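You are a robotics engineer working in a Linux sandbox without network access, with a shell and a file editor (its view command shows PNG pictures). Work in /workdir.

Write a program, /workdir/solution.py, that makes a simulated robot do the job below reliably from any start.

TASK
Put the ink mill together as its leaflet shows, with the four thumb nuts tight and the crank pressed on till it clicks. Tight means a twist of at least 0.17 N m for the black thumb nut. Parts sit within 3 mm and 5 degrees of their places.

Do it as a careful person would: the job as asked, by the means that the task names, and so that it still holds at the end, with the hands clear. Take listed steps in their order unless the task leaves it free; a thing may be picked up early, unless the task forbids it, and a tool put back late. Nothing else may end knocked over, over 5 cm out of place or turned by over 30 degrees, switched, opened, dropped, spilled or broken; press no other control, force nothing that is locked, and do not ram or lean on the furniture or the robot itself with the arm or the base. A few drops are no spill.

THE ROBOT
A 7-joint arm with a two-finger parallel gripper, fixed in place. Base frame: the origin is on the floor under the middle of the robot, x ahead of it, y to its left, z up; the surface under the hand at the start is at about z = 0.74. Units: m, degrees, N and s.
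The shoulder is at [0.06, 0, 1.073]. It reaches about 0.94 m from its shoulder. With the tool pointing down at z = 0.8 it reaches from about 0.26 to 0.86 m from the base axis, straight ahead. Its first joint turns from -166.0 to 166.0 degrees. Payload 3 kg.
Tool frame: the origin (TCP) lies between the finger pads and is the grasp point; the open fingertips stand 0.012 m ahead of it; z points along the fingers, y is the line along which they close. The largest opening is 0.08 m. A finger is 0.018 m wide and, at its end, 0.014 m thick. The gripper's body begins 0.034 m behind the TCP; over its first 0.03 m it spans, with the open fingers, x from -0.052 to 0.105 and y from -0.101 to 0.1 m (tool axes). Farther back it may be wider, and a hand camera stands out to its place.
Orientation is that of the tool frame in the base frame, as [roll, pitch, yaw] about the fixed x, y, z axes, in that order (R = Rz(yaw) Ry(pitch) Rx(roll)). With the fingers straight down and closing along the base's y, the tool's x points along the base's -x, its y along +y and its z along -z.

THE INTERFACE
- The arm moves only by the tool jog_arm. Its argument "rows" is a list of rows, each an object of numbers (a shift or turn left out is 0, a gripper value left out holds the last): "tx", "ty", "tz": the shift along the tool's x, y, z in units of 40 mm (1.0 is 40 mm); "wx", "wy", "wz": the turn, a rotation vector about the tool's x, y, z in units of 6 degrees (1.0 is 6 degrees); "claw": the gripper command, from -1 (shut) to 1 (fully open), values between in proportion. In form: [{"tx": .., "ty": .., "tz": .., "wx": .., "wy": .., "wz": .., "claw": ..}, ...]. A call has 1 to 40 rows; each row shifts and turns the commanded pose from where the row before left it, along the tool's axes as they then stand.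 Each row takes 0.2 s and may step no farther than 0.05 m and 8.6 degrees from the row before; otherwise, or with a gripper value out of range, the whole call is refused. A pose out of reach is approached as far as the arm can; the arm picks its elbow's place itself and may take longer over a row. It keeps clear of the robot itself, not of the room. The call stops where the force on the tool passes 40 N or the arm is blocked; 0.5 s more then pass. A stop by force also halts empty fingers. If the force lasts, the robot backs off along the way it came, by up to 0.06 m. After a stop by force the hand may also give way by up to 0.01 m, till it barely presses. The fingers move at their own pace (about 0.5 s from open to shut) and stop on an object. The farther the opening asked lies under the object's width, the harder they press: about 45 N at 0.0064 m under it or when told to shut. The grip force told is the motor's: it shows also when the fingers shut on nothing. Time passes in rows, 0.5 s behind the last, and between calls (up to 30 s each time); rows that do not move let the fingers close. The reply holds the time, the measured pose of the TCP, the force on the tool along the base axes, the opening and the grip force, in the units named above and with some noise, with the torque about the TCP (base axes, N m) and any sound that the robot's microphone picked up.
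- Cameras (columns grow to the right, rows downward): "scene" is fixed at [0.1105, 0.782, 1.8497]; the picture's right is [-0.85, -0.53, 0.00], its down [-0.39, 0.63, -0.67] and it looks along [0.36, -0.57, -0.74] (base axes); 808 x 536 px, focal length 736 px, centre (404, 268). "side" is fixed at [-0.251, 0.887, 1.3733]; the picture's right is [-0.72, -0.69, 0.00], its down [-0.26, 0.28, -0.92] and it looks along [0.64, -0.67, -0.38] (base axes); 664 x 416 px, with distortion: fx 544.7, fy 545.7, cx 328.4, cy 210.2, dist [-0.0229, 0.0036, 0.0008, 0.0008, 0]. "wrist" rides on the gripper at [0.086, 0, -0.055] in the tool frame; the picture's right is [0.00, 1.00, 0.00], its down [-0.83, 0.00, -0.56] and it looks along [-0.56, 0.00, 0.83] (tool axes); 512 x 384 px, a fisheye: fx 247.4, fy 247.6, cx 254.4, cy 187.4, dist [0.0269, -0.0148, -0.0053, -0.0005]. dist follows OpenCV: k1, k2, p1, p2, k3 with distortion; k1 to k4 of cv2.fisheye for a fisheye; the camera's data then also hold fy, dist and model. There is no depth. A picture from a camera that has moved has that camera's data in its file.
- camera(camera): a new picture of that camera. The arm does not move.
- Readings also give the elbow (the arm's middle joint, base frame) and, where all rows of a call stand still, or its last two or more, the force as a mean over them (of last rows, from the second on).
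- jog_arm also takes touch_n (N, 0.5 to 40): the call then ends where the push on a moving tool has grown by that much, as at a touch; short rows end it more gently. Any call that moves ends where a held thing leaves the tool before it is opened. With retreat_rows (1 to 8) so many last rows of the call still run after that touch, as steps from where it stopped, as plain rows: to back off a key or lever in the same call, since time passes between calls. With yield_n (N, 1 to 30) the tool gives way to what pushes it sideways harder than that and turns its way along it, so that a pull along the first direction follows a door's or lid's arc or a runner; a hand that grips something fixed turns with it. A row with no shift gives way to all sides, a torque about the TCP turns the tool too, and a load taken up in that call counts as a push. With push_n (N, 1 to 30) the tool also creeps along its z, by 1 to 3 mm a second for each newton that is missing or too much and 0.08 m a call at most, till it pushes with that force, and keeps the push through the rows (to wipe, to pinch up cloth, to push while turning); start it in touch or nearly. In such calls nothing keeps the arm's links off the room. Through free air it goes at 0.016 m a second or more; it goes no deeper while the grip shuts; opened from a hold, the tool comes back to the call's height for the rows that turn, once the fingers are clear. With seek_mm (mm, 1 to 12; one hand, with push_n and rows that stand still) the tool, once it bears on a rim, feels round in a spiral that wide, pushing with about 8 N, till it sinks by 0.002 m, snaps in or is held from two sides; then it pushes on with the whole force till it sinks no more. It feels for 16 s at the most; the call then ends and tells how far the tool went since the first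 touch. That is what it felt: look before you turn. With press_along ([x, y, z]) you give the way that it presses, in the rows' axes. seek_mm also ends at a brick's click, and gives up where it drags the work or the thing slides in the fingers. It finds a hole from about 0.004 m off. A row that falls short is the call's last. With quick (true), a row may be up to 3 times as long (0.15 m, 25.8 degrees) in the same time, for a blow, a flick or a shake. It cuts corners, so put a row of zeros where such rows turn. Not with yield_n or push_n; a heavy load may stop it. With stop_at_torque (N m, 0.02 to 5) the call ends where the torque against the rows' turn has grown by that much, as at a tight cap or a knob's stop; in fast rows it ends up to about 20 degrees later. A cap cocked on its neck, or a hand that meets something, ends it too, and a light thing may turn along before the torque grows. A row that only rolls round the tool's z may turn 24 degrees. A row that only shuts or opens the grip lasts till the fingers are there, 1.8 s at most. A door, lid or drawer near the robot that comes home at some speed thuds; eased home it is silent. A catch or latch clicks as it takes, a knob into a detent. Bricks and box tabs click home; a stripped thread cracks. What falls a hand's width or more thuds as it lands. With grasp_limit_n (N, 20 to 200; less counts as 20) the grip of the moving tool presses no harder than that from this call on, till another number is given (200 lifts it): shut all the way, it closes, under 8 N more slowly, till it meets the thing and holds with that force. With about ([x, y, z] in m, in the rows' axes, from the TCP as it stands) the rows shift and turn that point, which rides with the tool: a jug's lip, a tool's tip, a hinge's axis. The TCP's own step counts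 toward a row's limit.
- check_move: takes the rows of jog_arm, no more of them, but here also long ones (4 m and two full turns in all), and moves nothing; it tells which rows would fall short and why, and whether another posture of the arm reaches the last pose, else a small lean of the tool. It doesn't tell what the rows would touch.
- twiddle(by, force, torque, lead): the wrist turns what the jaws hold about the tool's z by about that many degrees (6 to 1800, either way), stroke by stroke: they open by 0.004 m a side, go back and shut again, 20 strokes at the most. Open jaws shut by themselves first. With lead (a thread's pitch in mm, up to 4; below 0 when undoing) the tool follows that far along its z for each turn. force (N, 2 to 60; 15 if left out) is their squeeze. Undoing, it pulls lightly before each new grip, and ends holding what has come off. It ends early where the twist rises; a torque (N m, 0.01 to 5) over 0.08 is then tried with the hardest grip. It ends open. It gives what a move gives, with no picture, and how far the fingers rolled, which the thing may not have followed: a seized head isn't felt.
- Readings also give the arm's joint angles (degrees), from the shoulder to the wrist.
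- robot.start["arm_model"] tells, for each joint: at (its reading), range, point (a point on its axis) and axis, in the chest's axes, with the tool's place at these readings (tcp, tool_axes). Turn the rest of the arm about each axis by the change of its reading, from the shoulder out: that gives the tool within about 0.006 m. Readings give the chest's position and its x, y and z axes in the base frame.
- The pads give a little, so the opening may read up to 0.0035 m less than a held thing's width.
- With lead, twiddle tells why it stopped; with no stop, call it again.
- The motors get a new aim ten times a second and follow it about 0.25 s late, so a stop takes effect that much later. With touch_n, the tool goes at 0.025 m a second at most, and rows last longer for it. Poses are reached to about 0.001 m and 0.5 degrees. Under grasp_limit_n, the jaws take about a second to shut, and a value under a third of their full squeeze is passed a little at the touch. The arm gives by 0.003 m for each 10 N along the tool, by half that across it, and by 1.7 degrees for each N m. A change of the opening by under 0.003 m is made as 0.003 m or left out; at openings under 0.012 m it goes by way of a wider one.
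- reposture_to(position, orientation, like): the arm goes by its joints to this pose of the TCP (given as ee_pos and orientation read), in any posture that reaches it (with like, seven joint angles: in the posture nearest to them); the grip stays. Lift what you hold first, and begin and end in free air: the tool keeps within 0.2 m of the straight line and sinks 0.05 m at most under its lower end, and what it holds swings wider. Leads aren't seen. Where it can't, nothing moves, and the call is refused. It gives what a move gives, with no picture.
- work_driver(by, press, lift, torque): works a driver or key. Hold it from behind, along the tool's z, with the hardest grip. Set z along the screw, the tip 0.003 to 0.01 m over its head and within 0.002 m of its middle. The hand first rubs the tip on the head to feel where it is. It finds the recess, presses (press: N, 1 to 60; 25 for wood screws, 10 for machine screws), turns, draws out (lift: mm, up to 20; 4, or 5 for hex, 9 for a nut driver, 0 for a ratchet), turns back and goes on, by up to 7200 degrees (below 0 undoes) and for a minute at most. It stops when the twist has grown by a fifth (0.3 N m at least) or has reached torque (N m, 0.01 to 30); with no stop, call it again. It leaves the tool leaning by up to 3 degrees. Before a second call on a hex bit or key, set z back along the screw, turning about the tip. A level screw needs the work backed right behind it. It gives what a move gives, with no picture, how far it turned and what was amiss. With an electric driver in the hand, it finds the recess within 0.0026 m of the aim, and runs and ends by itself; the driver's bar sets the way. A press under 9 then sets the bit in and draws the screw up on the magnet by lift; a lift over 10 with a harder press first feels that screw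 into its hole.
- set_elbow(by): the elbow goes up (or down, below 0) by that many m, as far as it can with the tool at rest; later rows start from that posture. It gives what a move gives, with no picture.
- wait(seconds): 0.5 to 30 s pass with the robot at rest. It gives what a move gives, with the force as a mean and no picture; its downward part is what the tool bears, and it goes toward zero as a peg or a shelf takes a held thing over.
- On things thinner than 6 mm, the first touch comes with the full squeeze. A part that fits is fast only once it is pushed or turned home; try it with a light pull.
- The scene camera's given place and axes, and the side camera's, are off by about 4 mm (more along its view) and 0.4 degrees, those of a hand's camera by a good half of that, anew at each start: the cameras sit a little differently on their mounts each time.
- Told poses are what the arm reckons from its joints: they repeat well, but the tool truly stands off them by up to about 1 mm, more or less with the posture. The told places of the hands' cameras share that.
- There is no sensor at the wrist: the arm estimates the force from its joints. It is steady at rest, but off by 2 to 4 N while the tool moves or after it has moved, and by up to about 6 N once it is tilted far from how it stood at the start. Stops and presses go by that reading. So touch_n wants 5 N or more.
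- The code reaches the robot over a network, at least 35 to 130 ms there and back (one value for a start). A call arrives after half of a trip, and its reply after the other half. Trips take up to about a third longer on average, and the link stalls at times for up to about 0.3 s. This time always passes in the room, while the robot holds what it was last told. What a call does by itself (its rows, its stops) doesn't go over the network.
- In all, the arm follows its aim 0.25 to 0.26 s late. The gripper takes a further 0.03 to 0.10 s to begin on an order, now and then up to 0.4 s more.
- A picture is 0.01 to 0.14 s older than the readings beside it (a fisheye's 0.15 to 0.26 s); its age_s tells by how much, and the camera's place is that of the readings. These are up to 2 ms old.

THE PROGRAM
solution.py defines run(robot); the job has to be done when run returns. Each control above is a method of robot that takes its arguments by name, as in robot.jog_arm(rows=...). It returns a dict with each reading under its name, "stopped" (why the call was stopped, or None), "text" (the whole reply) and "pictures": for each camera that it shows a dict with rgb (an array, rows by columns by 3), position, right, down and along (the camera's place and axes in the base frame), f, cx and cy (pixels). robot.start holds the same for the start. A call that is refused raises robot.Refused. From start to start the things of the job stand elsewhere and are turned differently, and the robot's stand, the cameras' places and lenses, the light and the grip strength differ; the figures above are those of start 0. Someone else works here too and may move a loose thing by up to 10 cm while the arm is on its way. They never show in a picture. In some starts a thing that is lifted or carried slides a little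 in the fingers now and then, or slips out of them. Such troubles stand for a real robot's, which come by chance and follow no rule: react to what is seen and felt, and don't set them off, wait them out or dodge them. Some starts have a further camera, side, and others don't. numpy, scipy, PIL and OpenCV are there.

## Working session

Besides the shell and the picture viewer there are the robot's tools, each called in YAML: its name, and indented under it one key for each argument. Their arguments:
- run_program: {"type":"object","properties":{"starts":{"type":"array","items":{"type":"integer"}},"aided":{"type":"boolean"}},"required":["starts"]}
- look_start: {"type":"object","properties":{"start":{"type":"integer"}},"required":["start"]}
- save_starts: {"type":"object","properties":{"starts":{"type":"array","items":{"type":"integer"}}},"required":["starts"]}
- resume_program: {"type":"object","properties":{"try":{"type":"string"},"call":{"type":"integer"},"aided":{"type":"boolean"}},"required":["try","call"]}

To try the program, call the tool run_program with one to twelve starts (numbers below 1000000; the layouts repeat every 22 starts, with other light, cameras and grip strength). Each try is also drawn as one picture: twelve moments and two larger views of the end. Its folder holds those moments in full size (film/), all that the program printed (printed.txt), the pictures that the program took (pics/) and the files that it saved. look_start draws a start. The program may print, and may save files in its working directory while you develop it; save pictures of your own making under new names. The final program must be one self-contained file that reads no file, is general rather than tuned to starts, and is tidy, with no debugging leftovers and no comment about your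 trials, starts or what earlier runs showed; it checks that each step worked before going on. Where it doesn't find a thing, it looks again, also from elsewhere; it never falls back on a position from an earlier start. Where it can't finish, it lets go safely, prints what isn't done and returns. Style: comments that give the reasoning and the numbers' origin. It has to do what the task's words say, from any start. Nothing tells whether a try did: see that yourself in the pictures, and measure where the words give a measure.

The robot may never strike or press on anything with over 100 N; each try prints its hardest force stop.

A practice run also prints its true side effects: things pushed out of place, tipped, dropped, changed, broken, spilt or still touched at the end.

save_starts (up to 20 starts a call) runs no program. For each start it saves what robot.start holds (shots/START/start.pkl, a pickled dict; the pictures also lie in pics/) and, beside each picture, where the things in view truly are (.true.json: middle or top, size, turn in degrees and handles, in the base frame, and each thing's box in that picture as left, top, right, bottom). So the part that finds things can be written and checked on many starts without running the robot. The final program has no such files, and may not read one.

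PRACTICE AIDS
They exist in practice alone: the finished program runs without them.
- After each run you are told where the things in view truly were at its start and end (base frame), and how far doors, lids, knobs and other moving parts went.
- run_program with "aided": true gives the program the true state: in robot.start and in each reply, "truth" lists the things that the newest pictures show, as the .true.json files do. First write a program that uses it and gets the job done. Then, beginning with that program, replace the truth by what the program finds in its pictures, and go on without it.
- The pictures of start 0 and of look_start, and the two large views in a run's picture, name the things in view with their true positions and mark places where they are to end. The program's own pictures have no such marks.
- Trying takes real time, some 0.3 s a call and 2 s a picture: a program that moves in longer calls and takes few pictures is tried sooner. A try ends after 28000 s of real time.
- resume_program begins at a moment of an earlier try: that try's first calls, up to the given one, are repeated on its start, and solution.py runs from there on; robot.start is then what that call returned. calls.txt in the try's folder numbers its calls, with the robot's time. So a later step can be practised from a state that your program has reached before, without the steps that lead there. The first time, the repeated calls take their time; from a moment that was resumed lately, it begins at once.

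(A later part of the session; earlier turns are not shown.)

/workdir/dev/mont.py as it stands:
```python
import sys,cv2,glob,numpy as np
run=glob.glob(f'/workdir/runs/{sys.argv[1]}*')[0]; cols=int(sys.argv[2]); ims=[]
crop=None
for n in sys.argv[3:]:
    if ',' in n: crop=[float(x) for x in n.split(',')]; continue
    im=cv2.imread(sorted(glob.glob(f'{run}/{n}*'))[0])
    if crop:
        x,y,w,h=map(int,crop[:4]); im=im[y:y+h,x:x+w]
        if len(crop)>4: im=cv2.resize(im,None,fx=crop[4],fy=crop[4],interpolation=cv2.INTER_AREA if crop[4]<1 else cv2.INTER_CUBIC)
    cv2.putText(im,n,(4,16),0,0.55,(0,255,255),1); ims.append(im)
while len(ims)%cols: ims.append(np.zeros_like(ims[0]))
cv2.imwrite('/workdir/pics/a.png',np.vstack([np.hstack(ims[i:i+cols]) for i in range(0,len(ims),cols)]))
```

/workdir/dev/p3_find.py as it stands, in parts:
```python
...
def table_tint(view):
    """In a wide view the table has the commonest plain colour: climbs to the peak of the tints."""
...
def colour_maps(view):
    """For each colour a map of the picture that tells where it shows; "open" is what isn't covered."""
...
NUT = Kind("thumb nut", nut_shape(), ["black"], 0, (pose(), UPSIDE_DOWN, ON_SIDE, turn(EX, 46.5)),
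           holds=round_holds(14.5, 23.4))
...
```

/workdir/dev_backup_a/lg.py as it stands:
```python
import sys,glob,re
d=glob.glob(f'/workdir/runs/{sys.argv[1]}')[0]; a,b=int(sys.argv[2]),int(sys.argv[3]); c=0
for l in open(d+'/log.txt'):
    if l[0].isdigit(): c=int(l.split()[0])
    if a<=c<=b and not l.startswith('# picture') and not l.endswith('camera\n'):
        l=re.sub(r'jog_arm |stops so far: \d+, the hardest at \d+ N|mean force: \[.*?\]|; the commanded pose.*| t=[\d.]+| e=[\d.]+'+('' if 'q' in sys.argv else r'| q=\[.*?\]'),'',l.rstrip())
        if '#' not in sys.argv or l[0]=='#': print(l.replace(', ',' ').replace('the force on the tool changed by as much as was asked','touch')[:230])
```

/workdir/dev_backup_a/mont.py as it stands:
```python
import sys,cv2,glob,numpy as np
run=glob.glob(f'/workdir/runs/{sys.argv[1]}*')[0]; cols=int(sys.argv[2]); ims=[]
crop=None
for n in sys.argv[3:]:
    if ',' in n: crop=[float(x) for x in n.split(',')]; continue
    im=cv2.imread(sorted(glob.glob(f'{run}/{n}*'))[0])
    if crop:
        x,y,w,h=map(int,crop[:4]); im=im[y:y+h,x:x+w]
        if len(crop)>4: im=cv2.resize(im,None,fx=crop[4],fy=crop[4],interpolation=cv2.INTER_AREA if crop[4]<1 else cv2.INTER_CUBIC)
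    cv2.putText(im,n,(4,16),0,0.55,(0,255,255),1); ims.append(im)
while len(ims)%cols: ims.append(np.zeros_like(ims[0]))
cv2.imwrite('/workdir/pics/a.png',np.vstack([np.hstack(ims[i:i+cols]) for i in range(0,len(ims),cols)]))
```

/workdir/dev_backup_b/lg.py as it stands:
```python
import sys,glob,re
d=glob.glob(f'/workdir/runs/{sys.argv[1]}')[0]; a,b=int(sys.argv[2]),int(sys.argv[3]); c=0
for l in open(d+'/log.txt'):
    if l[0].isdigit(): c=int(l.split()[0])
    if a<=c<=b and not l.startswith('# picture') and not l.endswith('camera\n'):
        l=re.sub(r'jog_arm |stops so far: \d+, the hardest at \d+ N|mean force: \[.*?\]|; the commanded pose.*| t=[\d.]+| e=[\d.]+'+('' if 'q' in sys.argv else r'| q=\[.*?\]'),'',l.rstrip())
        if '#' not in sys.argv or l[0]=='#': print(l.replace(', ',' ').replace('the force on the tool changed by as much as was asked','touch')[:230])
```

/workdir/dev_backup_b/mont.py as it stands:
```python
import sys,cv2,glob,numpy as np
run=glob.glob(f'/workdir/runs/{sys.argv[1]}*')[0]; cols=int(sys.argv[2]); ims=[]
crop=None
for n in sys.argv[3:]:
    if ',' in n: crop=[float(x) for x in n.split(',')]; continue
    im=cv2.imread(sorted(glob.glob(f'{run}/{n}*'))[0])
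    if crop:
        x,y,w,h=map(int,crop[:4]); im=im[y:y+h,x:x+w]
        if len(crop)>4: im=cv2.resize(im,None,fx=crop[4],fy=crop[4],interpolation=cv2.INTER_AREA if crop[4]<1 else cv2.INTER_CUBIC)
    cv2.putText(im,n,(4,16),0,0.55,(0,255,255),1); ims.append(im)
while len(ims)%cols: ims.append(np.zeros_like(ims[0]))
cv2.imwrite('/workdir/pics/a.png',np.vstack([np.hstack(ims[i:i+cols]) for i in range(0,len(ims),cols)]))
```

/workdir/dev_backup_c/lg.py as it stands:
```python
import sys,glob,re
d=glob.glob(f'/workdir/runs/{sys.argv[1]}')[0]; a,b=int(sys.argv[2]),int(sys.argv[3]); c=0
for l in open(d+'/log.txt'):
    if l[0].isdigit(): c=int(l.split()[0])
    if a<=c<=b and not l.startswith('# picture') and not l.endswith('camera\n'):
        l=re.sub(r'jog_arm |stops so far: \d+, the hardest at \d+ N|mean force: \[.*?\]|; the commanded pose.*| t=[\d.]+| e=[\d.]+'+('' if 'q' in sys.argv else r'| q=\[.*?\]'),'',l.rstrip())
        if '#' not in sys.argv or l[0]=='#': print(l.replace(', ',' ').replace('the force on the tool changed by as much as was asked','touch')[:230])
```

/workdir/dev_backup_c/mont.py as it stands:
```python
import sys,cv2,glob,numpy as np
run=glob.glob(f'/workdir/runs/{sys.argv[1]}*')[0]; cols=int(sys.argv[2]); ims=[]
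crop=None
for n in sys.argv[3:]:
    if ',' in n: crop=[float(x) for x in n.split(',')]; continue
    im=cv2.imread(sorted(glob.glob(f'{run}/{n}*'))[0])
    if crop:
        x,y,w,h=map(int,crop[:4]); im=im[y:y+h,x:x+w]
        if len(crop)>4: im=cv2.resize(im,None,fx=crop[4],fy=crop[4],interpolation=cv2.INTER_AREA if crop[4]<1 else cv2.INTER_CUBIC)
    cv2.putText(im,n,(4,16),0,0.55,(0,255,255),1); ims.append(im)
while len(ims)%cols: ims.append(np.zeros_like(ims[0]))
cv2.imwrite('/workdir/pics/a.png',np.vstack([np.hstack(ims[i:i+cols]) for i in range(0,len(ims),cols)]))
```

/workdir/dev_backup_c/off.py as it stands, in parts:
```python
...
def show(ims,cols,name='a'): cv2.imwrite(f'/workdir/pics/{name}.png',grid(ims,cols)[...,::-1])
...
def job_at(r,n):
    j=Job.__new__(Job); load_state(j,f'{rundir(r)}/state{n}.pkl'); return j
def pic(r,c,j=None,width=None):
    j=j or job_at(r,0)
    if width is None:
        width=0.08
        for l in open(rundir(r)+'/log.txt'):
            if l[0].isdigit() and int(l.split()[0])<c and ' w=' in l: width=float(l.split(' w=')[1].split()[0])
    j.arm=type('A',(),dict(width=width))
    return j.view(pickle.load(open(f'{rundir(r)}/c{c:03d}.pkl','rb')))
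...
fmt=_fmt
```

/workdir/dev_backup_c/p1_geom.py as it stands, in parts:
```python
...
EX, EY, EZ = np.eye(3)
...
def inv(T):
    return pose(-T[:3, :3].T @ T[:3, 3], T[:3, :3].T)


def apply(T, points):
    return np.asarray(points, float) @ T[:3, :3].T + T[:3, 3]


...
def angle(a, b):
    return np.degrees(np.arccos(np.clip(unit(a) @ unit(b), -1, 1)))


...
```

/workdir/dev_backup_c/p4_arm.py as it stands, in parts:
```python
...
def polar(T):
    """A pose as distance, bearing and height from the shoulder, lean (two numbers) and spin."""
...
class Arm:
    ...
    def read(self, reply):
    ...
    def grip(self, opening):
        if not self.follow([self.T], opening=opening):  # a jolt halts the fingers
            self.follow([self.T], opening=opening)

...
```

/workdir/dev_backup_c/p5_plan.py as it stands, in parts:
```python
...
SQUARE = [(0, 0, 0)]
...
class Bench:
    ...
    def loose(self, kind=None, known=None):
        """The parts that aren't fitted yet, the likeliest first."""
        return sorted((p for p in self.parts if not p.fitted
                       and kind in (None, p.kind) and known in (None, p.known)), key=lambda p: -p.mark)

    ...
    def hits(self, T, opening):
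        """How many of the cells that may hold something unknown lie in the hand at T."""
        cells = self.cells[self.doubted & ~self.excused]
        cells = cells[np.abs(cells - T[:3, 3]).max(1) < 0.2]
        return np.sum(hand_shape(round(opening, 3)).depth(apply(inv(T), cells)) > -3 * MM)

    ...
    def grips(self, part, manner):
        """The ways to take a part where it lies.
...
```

```bash
cd /workdir/dev; python lg.py 022_start50 622 660; ls ../runs/022_start50 | grep -E 's6[2-5]'; python mont.py 022_start50 2 s627near s634near
```

```text
622 ((rows 1)) p=[0.733 -0.174 0.8353] F=[5.4 -3.2 -1.2] M=[0.27 0.18 0.52] w=0.0229 g=31.1
# twists 0 0.295 [0.1 0.08 0.34 0.28 0.16 0.18 0.38 0.35 0.1 0.28 0.43 0.38 0.4 0.38 0.27 0.27 0.25 0.28 0.09 0.52]
623 ((rows 1)) p=[0.7329 -0.1743 0.8355] F=[0.2 -0.6 -1.4] M=[0.29 0.18 0.17] w=0.0297 g=0.0 
624 ((rows 6)) p=[0.7321 -0.1727 0.88] F=[-0.6 -0.1 0.0] M=[0.37 0.08 -0.05] w=0.0297 g=0.1
# frame 0.342 [-0.2 -0.1 0.1 | 0.0 -0.0 0.0]
# seated 0.938 0.621 (0.945 1) [0.5 -0.9 0.6 | -0.3 -0.7 0.0]
# ======== step 15 call 625 cpu 158
626 ((rows 22) (touch_n 12)) p=[0.6233 0.3495 0.8123] F=[-1.0 -0.9 0.3] M=[0.28 0.05 0.15] w=0.0367 g=0.0
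# close look thumb nut 0.829 [-0.4 0.9 0.0 | -0.0 -0.0 0.0]
# take 12.5 True 0.0234 0.037 [0.664 31.9 0.755 0 -0 -31.9] skew 9.26e-26 [-1.94e-10 -3.98e-10 14.5]
628 ((rows 2)) p=[0.6236 0.3511 0.7996] F=[-0.5 -0.8 0.4] M=[0.41 0.01 0.12] w=0.0367 g=0.1
629 ((rows 10) (touch_n 6)) p=[0.6243 0.3504 0.7995] F=[-0.5 -0.3 1.6] M=[0.42 0.09 0.09] w=0.0367 g=0.1 stopped in row 2: touch
# gripped 0.0367 [-0.7 -0.3 -45.0 | -0.1 0.4 0.3]
630 ((rows 1)) p=[0.6242 0.3505 0.7996] F=[-0.6 -0.1 1.1] M=[0.38 0.07 0.09] w=0.0367 g=0.1 
631 ((rows 2)) p=[0.623 0.3507 0.8089] F=[0.3 -0.3 -1.5] M=[0.23 0.03 0.23] w=0.0367 g=0.1
# TROUBLE the fingers don't get hold of it
632 ((rows 12) (touch_n 12)) p=[0.6234 0.3511 0.8098] F=[-1.8 0.7 -0.1] M=[0.16 -0.02 0.19] w=0.0367 g=0.0
# close look thumb nut 0.823 [0.3 -1.1 -0.0 | -0.0 0.0 -0.0]
# take 12.8 True 0.0234 0.037 [0.664 31.8 0.754 0 -0 -1.82] skew 7.74e-16 [5.13e-10 -6.95e-10 14.5]
634 ((rows 2)) p=[0.6239 0.3496 0.7994] F=[-1.0 0.1 0.5] M=[0.27 0.12 0.17] w=0.0367 g=0.1
635 ((rows 9) (touch_n 6)) p=[0.6241 0.3499 0.7987] F=[-0.2 -0.6 2.2] M=[0.35 0.06 0.12] w=0.0367 g=0.0 stopped in row 2: touch
# gripped 0.0367 [-0.3 0.1 -44.2 | -0.1 -0.3 0.1]
636 ((rows 1)) p=[0.624 0.35 0.7987] F=[-0.2 -0.7 1.9] M=[0.34 0.06 0.12] w=0.0367 g=0.1 
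637 ((rows 2)) p=[0.6243 0.3492 0.8097] F=[-0.8 -0.1 -0.3] M=[0.19 0.05 0.08] w=0.0367 g=0.0
# TROUBLE the fingers don't get hold of it
638 ((rows 11) (touch_n 12)) p=[0.6236 0.3499 0.8093] F=[-1.4 -0.1 0.3] M=[0.17 0.0 0.16] w=0.0367 g=0.2
# close look thumb nut 0.724 [0.6 -0.5 0.0 | -0.0 -0.0 -0.0]
# take 13 True 0.0234 0.037 [0.664 31.7 0.754 0 -0 28.2] skew 8.63e-16 [1.42e-09 -9.1e-10 14.5]
640 ((rows 2)) p=[0.6242 0.349 0.7997] F=[0.1 -0.3 0.4] M=[0.38 0.17 0.23] w=0.0367 g=0.1
641 ((rows 10) (touch_n 6)) p=[0.6249 0.3498 0.7986] F=[0.7 -0.5 1.4] M=[0.32 0.26 0.08] w=0.0367 g=0.1 stopped in row 3: touch
# gripped 0.0367 [-0.8 -0.0 -44.1 | -0.1 0.1 -0.0]
642 ((rows 1)) p=[0.6248 0.3498 0.7987] F=[0.6 -0.4 1.3] M=[0.32 0.24 0.1] w=0.0367 g=0.1 
643 ((rows 2)) p=[0.6236 0.3488 0.8094] F=[-0.1 0.0 -0.4] M=[0.4 0.08 -0.06] w=0.0367 g=0.0
# TROUBLE the fingers don't get hold of it
644 ((rows 24) (touch_n 12)) p=[0.6251 0.349 0.8095] F=[-0.3 -1.0 0.0] M=[0.45 0.06 0.23] w=0.0367 g=0.1
# close look thumb nut 0.862 [2.2 1.2 -0.0 | 0.0 -0.0 -0.0]
# take 13.2 True 0.0234 0.037 [0.666 31.7 0.754 0 -0 148] skew 7.1e-19 [5.3e-10 1.32e-09 14.5]
646 ((rows 2)) p=[0.6263 0.3498 0.7994] F=[-0.4 -1.0 0.2] M=[0.27 0.1 0.18] w=0.0367 g=0.1
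647 ((rows 9) (touch_n 6)) p=[0.6264 0.3502 0.7992] F=[0.5 -0.7 2.4] M=[0.44 0.25 0.08] w=0.0367 g=0.0 stopped in row 2: touch
# gripped 0.0367 [-0.3 0.2 -44.7 | -0.0 -0.0 0.1]
648 ((rows 1)) p=[0.6263 0.3502 0.7994] F=[0.3 -0.2 1.0] M=[0.34 0.21 0.07] w=0.0367 g=0.1 
649 ((rows 2)) p=[0.6265 0.3502 0.8091] F=[-1.2 -0.4 -1.1] M=[0.3 0.02 0.15] w=0.0367 g=0.0
# TROUBLE the fingers don't get hold of it
650 set_elbow ((by 0.3)) p=[0.6265 0.351 0.8089] F=[-0.2 0.7 -0.6] M=[0.16 0.05 0.1] w=0.0367 g=0.1 out of reach approached as far as the arm can: row 1
# elbow 0.0495
651 ((rows 20) (touch_n 12)) p=[0.627 0.3499 0.81] F=[0.1 -0.6 -0.8] M=[0.36 0.24 0.34] w=0.0367 g=0.0
# close look thumb nut 0.67 [-1.1 -0.8 0.0 | -0.0 0.0 0.0]
# take 13.3 True 0.0234 0.037 [0.665 31.7 0.755 0 -0 58.3] skew 0 [1.86e-09 -2.61e-10 14.5]
653 ((rows 2)) p=[0.6262 0.3491 0.799] F=[0.2 -1.0 -0.3] M=[0.28 0.21 0.29] w=0.0367 g=0.0
654 ((rows 9) (touch_n 6)) p=[0.6255 0.3497 0.7882] F=[-0.6 -0.5 2.0] M=[0.33 0.03 0.13] w=0.0367 g=0.0 stopped in row 4: touch
# gripped 0.0367 [-0.1 0.0 -33.7 | 0.0 0.1 -0.0]
655 ((rows 1)) p=[0.6255 0.3497 0.7882] F=[-0.5 -0.4 1.5] M=[0.31 0.03 0.14] w=0.0367 g=0.1 
656 ((rows 3)) p=[0.6251 0.3496 0.809] F=[-0.2 -0.2 -0.5] M=[0.35 0.19 0.08] w=0.0367 g=0.1
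# TROUBLE the fingers don't get hold of it
657 ((rows 24) (touch_n 12)) p=[0.6252 0.3497 0.8098] F=[0.0 0.3 1.1] M=[0.34 0.24 0.18] w=0.0367 g=0.2
# close look thumb nut 0.913 [1.2 1.8 0.0 | -0.0 0.0 0.1]
# take 13.3 True 0.0234 0.037 [0.667 31.8 0.755 0 -0 178] skew 8.68e-16 [-1.48e-09 2.08e-09 14.5]
659 ((rows 2)) p=[0.6267 0.3513 0.7999] F=[0.4 0.2 0.2] M=[0.13 0.25 0.15] w=0.0367 g=0.1
660 ((rows 10) (touch_n 6)) p=[0.6271 0.3513 0.7986] F=[-0.4 -0.3 1.4] M=[0.37 0.07 0.27] w=0.0367 g=0.0 stopped in row 2: touch
# gripped 0.0367 [0.3 0.3 -44.1 | 0.4 0.0 0.0]
s625in.jpg
s627near.jpg
s633near.jpg
s639near.jpg
s645near.jpg
s652near.jpg
s658near.jpgTraceback (most recent call last):
  File "/workdir/dev/mont.py", line 6, in <module>
    im=cv2.imread(sorted(glob.glob(f'{run}/{n}*'))[0])
                  ~~~~~~~~~~~~~~~~~~~~~~~~~~~~~~~~^^^
IndexError: list index out of range
```

```bash
cd /workdir/dev; python mont.py 022_start50 2 0,0,1024,768,0.75 s627near s639near s645near s652near
```

```text
(no output)
```

View /workdir/pics/a.png

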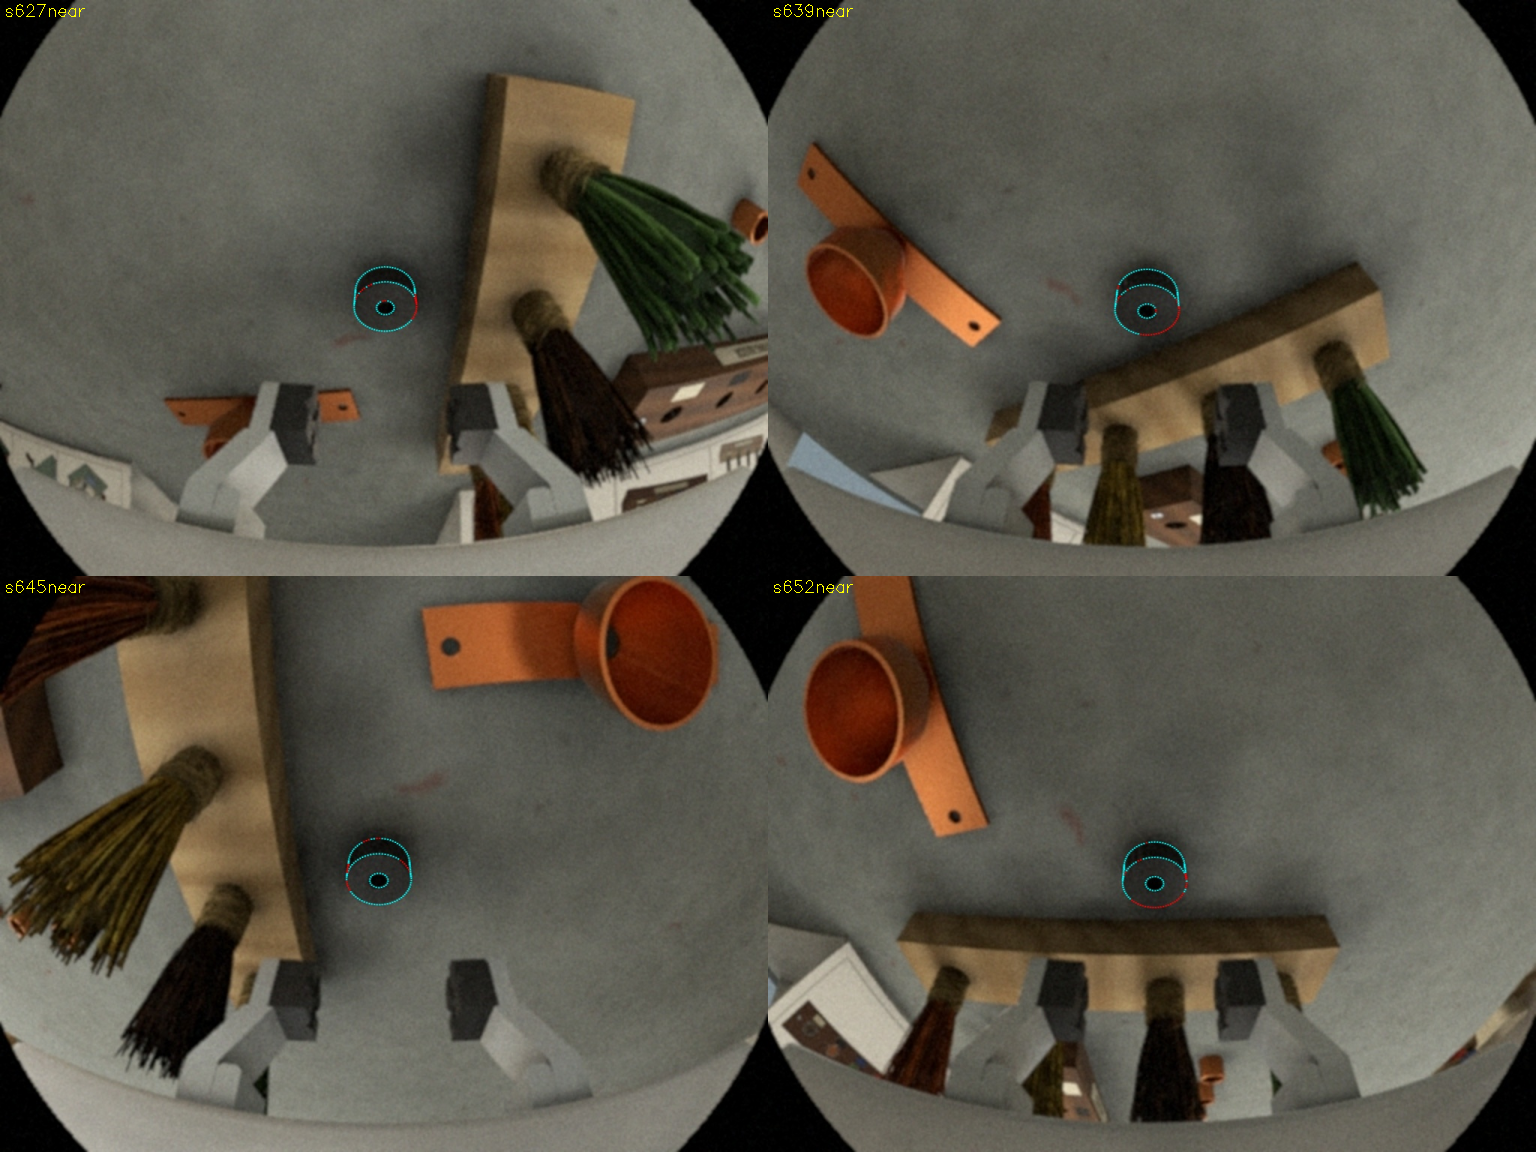

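```bash
cd /workdir/dev; python lg.py 020_start28 0 900 '#' | grep -E 'take|step' | tail -22; cat > t.py <<'EOF'
exec(open('off.py').read())
for r in ('022_start50','020_start28'):
    j=job_at(r,12); b=j.bench
    nut=max(b.loose(NUT),key=lambda p:p.T[1,3])
    gs=b.grips(nut,SQUARE)
    rows=sorted((b.hits(g.grip,g.opening),g.cost,fmt(polar(g.grip)),angle(g.grip[:3,2],-EZ)) for g in gs)
    print(r,len(gs))
    for x in rows[:12]: print(fmt(x))
    print(fmt(rows[-1]))
    cells=b.cells[b.doubted&~b.excused]; c=cells[np.linalg.norm(cells[:,:2]-nut.T[:2,3],axis=1)<0.2]
    H=np.zeros((41,41),int)
    for p in apply(inv(b.frame.T),c)-apply(inv(b.frame.T),nut.T[:3,3]):
        i,k=int(round(p[0]/0.01))+20,int(round(p[1]/0.01))+20
        H[i,k]=max(H[i,k],int(round(p[2]/0.01)))
    H[20,20]=-1
    for row in H[5:36]: print(''.join('N' if h<0 else ' ' if h==0 else '%x'%h for h in row))
EOF
python t.py
```

```text
# take 1.02 True 0.055 0.069 [0.712 -25.6 0.785 0 -0 43.1] skew 3.24e-16 [-4.11e-12 -2.32e-08 21.5]
# ======== step 10 call 199 cpu 75.7
# take 0.304 True 0.0416 0.056 [0.595 13.4 0.765 0 -0 166] skew 7.99e-18 [-1.47e-09 -1.03e-08 25.5]
# ======== step 11 call 218 cpu 78.4
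# take 0.304 True 0.0416 0.056 [0.459 -2.08 0.765 0 -0 122] skew 7.41e-25 [7.08e-09 -3.15e-09 25.5]
# ======== step 12 call 236 cpu 81.3
# take 0.379 True 0.0234 0.037 [0.675 12.4 0.754 0 -0 -42.5] skew 2.48e-16 [-2.17e-09 1.24e-10 14.5]
# ======== step 13 call 344 cpu 87.6
# take 0.379 True 0.0234 0.037 [0.561 33.4 0.755 0 -0 177] skew 1.77e-15 [-1.16e-09 7.77e-10 14.5]
# ======== step 14 call 498 cpu 93.3
# take 0.379 True 0.0234 0.037 [0.4 12.6 0.754 0 -0 167] skew 2.06e-19 [6.07e-10 6.26e-10 14.5]
# take 0.379 True 0.0234 0.037 [0.449 8.39 0.754 0 -0 141] skew 2.11e-16 [2.12e-09 8.24e-10 14.5]
# ======== step 15 call 615 cpu 104
# take 4.3 True 0.0234 0.037 [0.665 31.6 0.762 0 -0 58.5] skew 7.53e-19 [1.43e-09 1.83e-10 21.5]
# take 5.8 False 0.0234 0.037 [0.665 31.6 0.757 17.1 -10.5 58.5] skew 1.53e-15 [5.76 1.32e-09 15.8]
# take 0.397 True 0.0234 0.037 [0.603 19.1 0.755 0 -0 162] skew 0.0458 [-0.0752 8.33e-13 14.5]
# ======== step 16 call 793 cpu 125
# take 0.00385 True 0.042 0.056 [0.71 22.5 0.773 0 -0 76.8] skew 2.43e-16 [3.69e-08 8.59e-09 33]
# ======== step 17 call 808 cpu 128
# take 1.17 True 0.0158 0.03 [0.78 -35.7 0.815 0 -0 15.4] skew 1.1e-15 [2.62e-08 6.17e-08 75]
# ======== step 18 call 842 cpu 135
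# take 0.804 True 0.0178 0.032 [0.619 -42.6 0.754 0 -0 185] skew 8.54e-07 [-17 3.47e-15 7.5]
022_start50 71
(41 13.9 [0.664 31.8 0.757 34 -21.1 -122] 40)
(57 14.1 [0.664 31.8 0.757 14.2 -26.4 28.2] 30)
(64 13.3 [0.664 31.8 0.757 -21.1 -34 148] 40)
(66 13.9 [0.664 31.8 0.757 25.5 -15.8 58.2] 30)
(73 13.2 [0.664 31.8 0.757 -0.635 -20 -1.82] 20)
(75 13.1 [0.664 31.8 0.757 -0.952 -30 178] 30)
(76 13.3 [0.664 31.8 0.757 9.45 -17.6 28.2] 20)
(76 14 [0.664 31.8 0.757 -15.8 -25.5 -31.8] 30)
(77 12.5 [0.664 31.8 0.756 -0.317 -9.99 -1.82] 10)
(85 13.1 [0.664 31.8 0.757 -15.8 -25.5 148] 30)
(87 12.8 [0.664 31.8 0.757 -0.635 -20 178] 20)
(88 12.8 [0.664 31.8 0.757 -10.5 -17 -31.8] 20)
(266 14.8 [0.664 31.8 0.757 0.952 30 178] 30)
                                         
                                         
                                         
                                         
          d                              
                             dd  ddd     
                             dddcddddc   
                              dd   ddcb  
                      33333          bb  
                     33354321            
                    444498321            
                   754444332     54  2   
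                  9885544332             
                 9967764433321           
                a99cc76554988   cdcd ddd 
               b9998N76a893 8776 dddddddd
               ddd8 7cbaa432 dddd ddddddd
                d  655444333 ddddddddddd 
                   6554433332ddddddddddd 
                d99757baa9937777cdccddcc 
                 c 96bbbbb9aaabbbbbaabbb 
                  ddc6654988826665666666 
              d    ddcb6543887 5555555d  
               dd   cbbb94337d7dddddd54  
                      aab8432 66 44ddd   
                dd     4ddd56 1   2ddd   
               d cc a  dddddd14  dddc    
               ddd      cddcdd 3 dddd    
              ddddc    dd cccdc  dcc     
               dddcb  8ddddbbbbba        
                ddcb   ddddbb9aaad       
020_start28 71
(0 0.6 [0.667 31.6 0.757 17 -10.5 58.4] 20)
(0 1.13 [0.667 31.6 0.757 9.51 -17.6 28.4] 20)
(0 1.78 [0.667 31.6 0.757 25.5 -15.7 58.4] 30)
(0 1.93 [0.667 31.6 0.757 34.1 -21 -122] 40)
(0 2.03 [0.667 31.6 0.757 14.3 -26.4 28.4] 30)
(1 0.897 [0.667 31.6 0.756 4.76 -8.8 28.4] 10)
(1 0.897 [0.667 31.6 0.756 8.52 -5.24 58.4] 10)
(14 4.85 [0.667 31.6 0.755 0 -0 58.4] 0)
(16 6.87 [0.667 31.6 0.757 40 -1.12 -91.6] 40)
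(22 7.07 [0.667 31.6 0.755 0 -0 28.4] 0)
(22 7.97 [0.667 31.6 0.757 30 -0.841 -91.6] 30)
(26 8.75 [0.667 31.6 0.757 20 -0.561 -91.6] 20)
(644 14.4 [0.667 31.6 0.757 -34.1 21 58.4] 40)
                            bdccdd       
                           abdddddd      
                          8abdddddd      
                          8abcddddd      
                         78abbcdddd      
                          89abddddd      
                          899dddddd      
                       15 48bdddddd      
                      135577ddddddd   4  
                       34569ddddddd   4d 
                      13448bddddddd  23d 
                       23443cdddddd  1cd 
                       225432dddddd   cd 
                        5943ddddddd  acdd
                       3789987ddddd  acdd
                    N  5589dddddddd  acdd
                       654cddddddd   acdd
                      355bcccddddd 48acc 
                      446abbdddcc  68abb 
                      359aaddcbba 467aaa 
                      36999bbbaa  466999 
                      2688aaa99  246888d 
                      666589988  24555d  
                     5556a4377  dddddd5  
                     444aaa82   dddddd   
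                      4499952  ddddddd   
                       338842 adddddd    
                       23333  bdddddd    
                      5  22  8ddddcd     
                      66     addddd      
                       5    6bdddd       
```

```bash
cd /workdir/dev; cat > t.py <<'EOF'
exec(open('off.py').read())
r='022_start50'; j=job_at(r,12); ims=[]
print(j.tint)
for c in (12,14,627):
    v=pic(r,c,j); m=colour_maps(v)
    ims.append(np.clip(v.rgb*1.5,0,255).astype(np.uint8))
    o=np.zeros_like(v.rgb); o[m['table']]=(0,160,0); o[~m['table']&(v.hsv[...,1]>0.12)]=(200,0,0); o[~m['table']&(v.hsv[...,1]<=0.12)]=(0,0,200); o[~m['open']]//=3
    ims.append(o); print(table_tint(v))
show(ims,2)
EOF
python t.py
```

```text
[ 0.   -0.11]
[-0.  -0.1]
[-0.  -0.1]
[-0.  -0.1]
```

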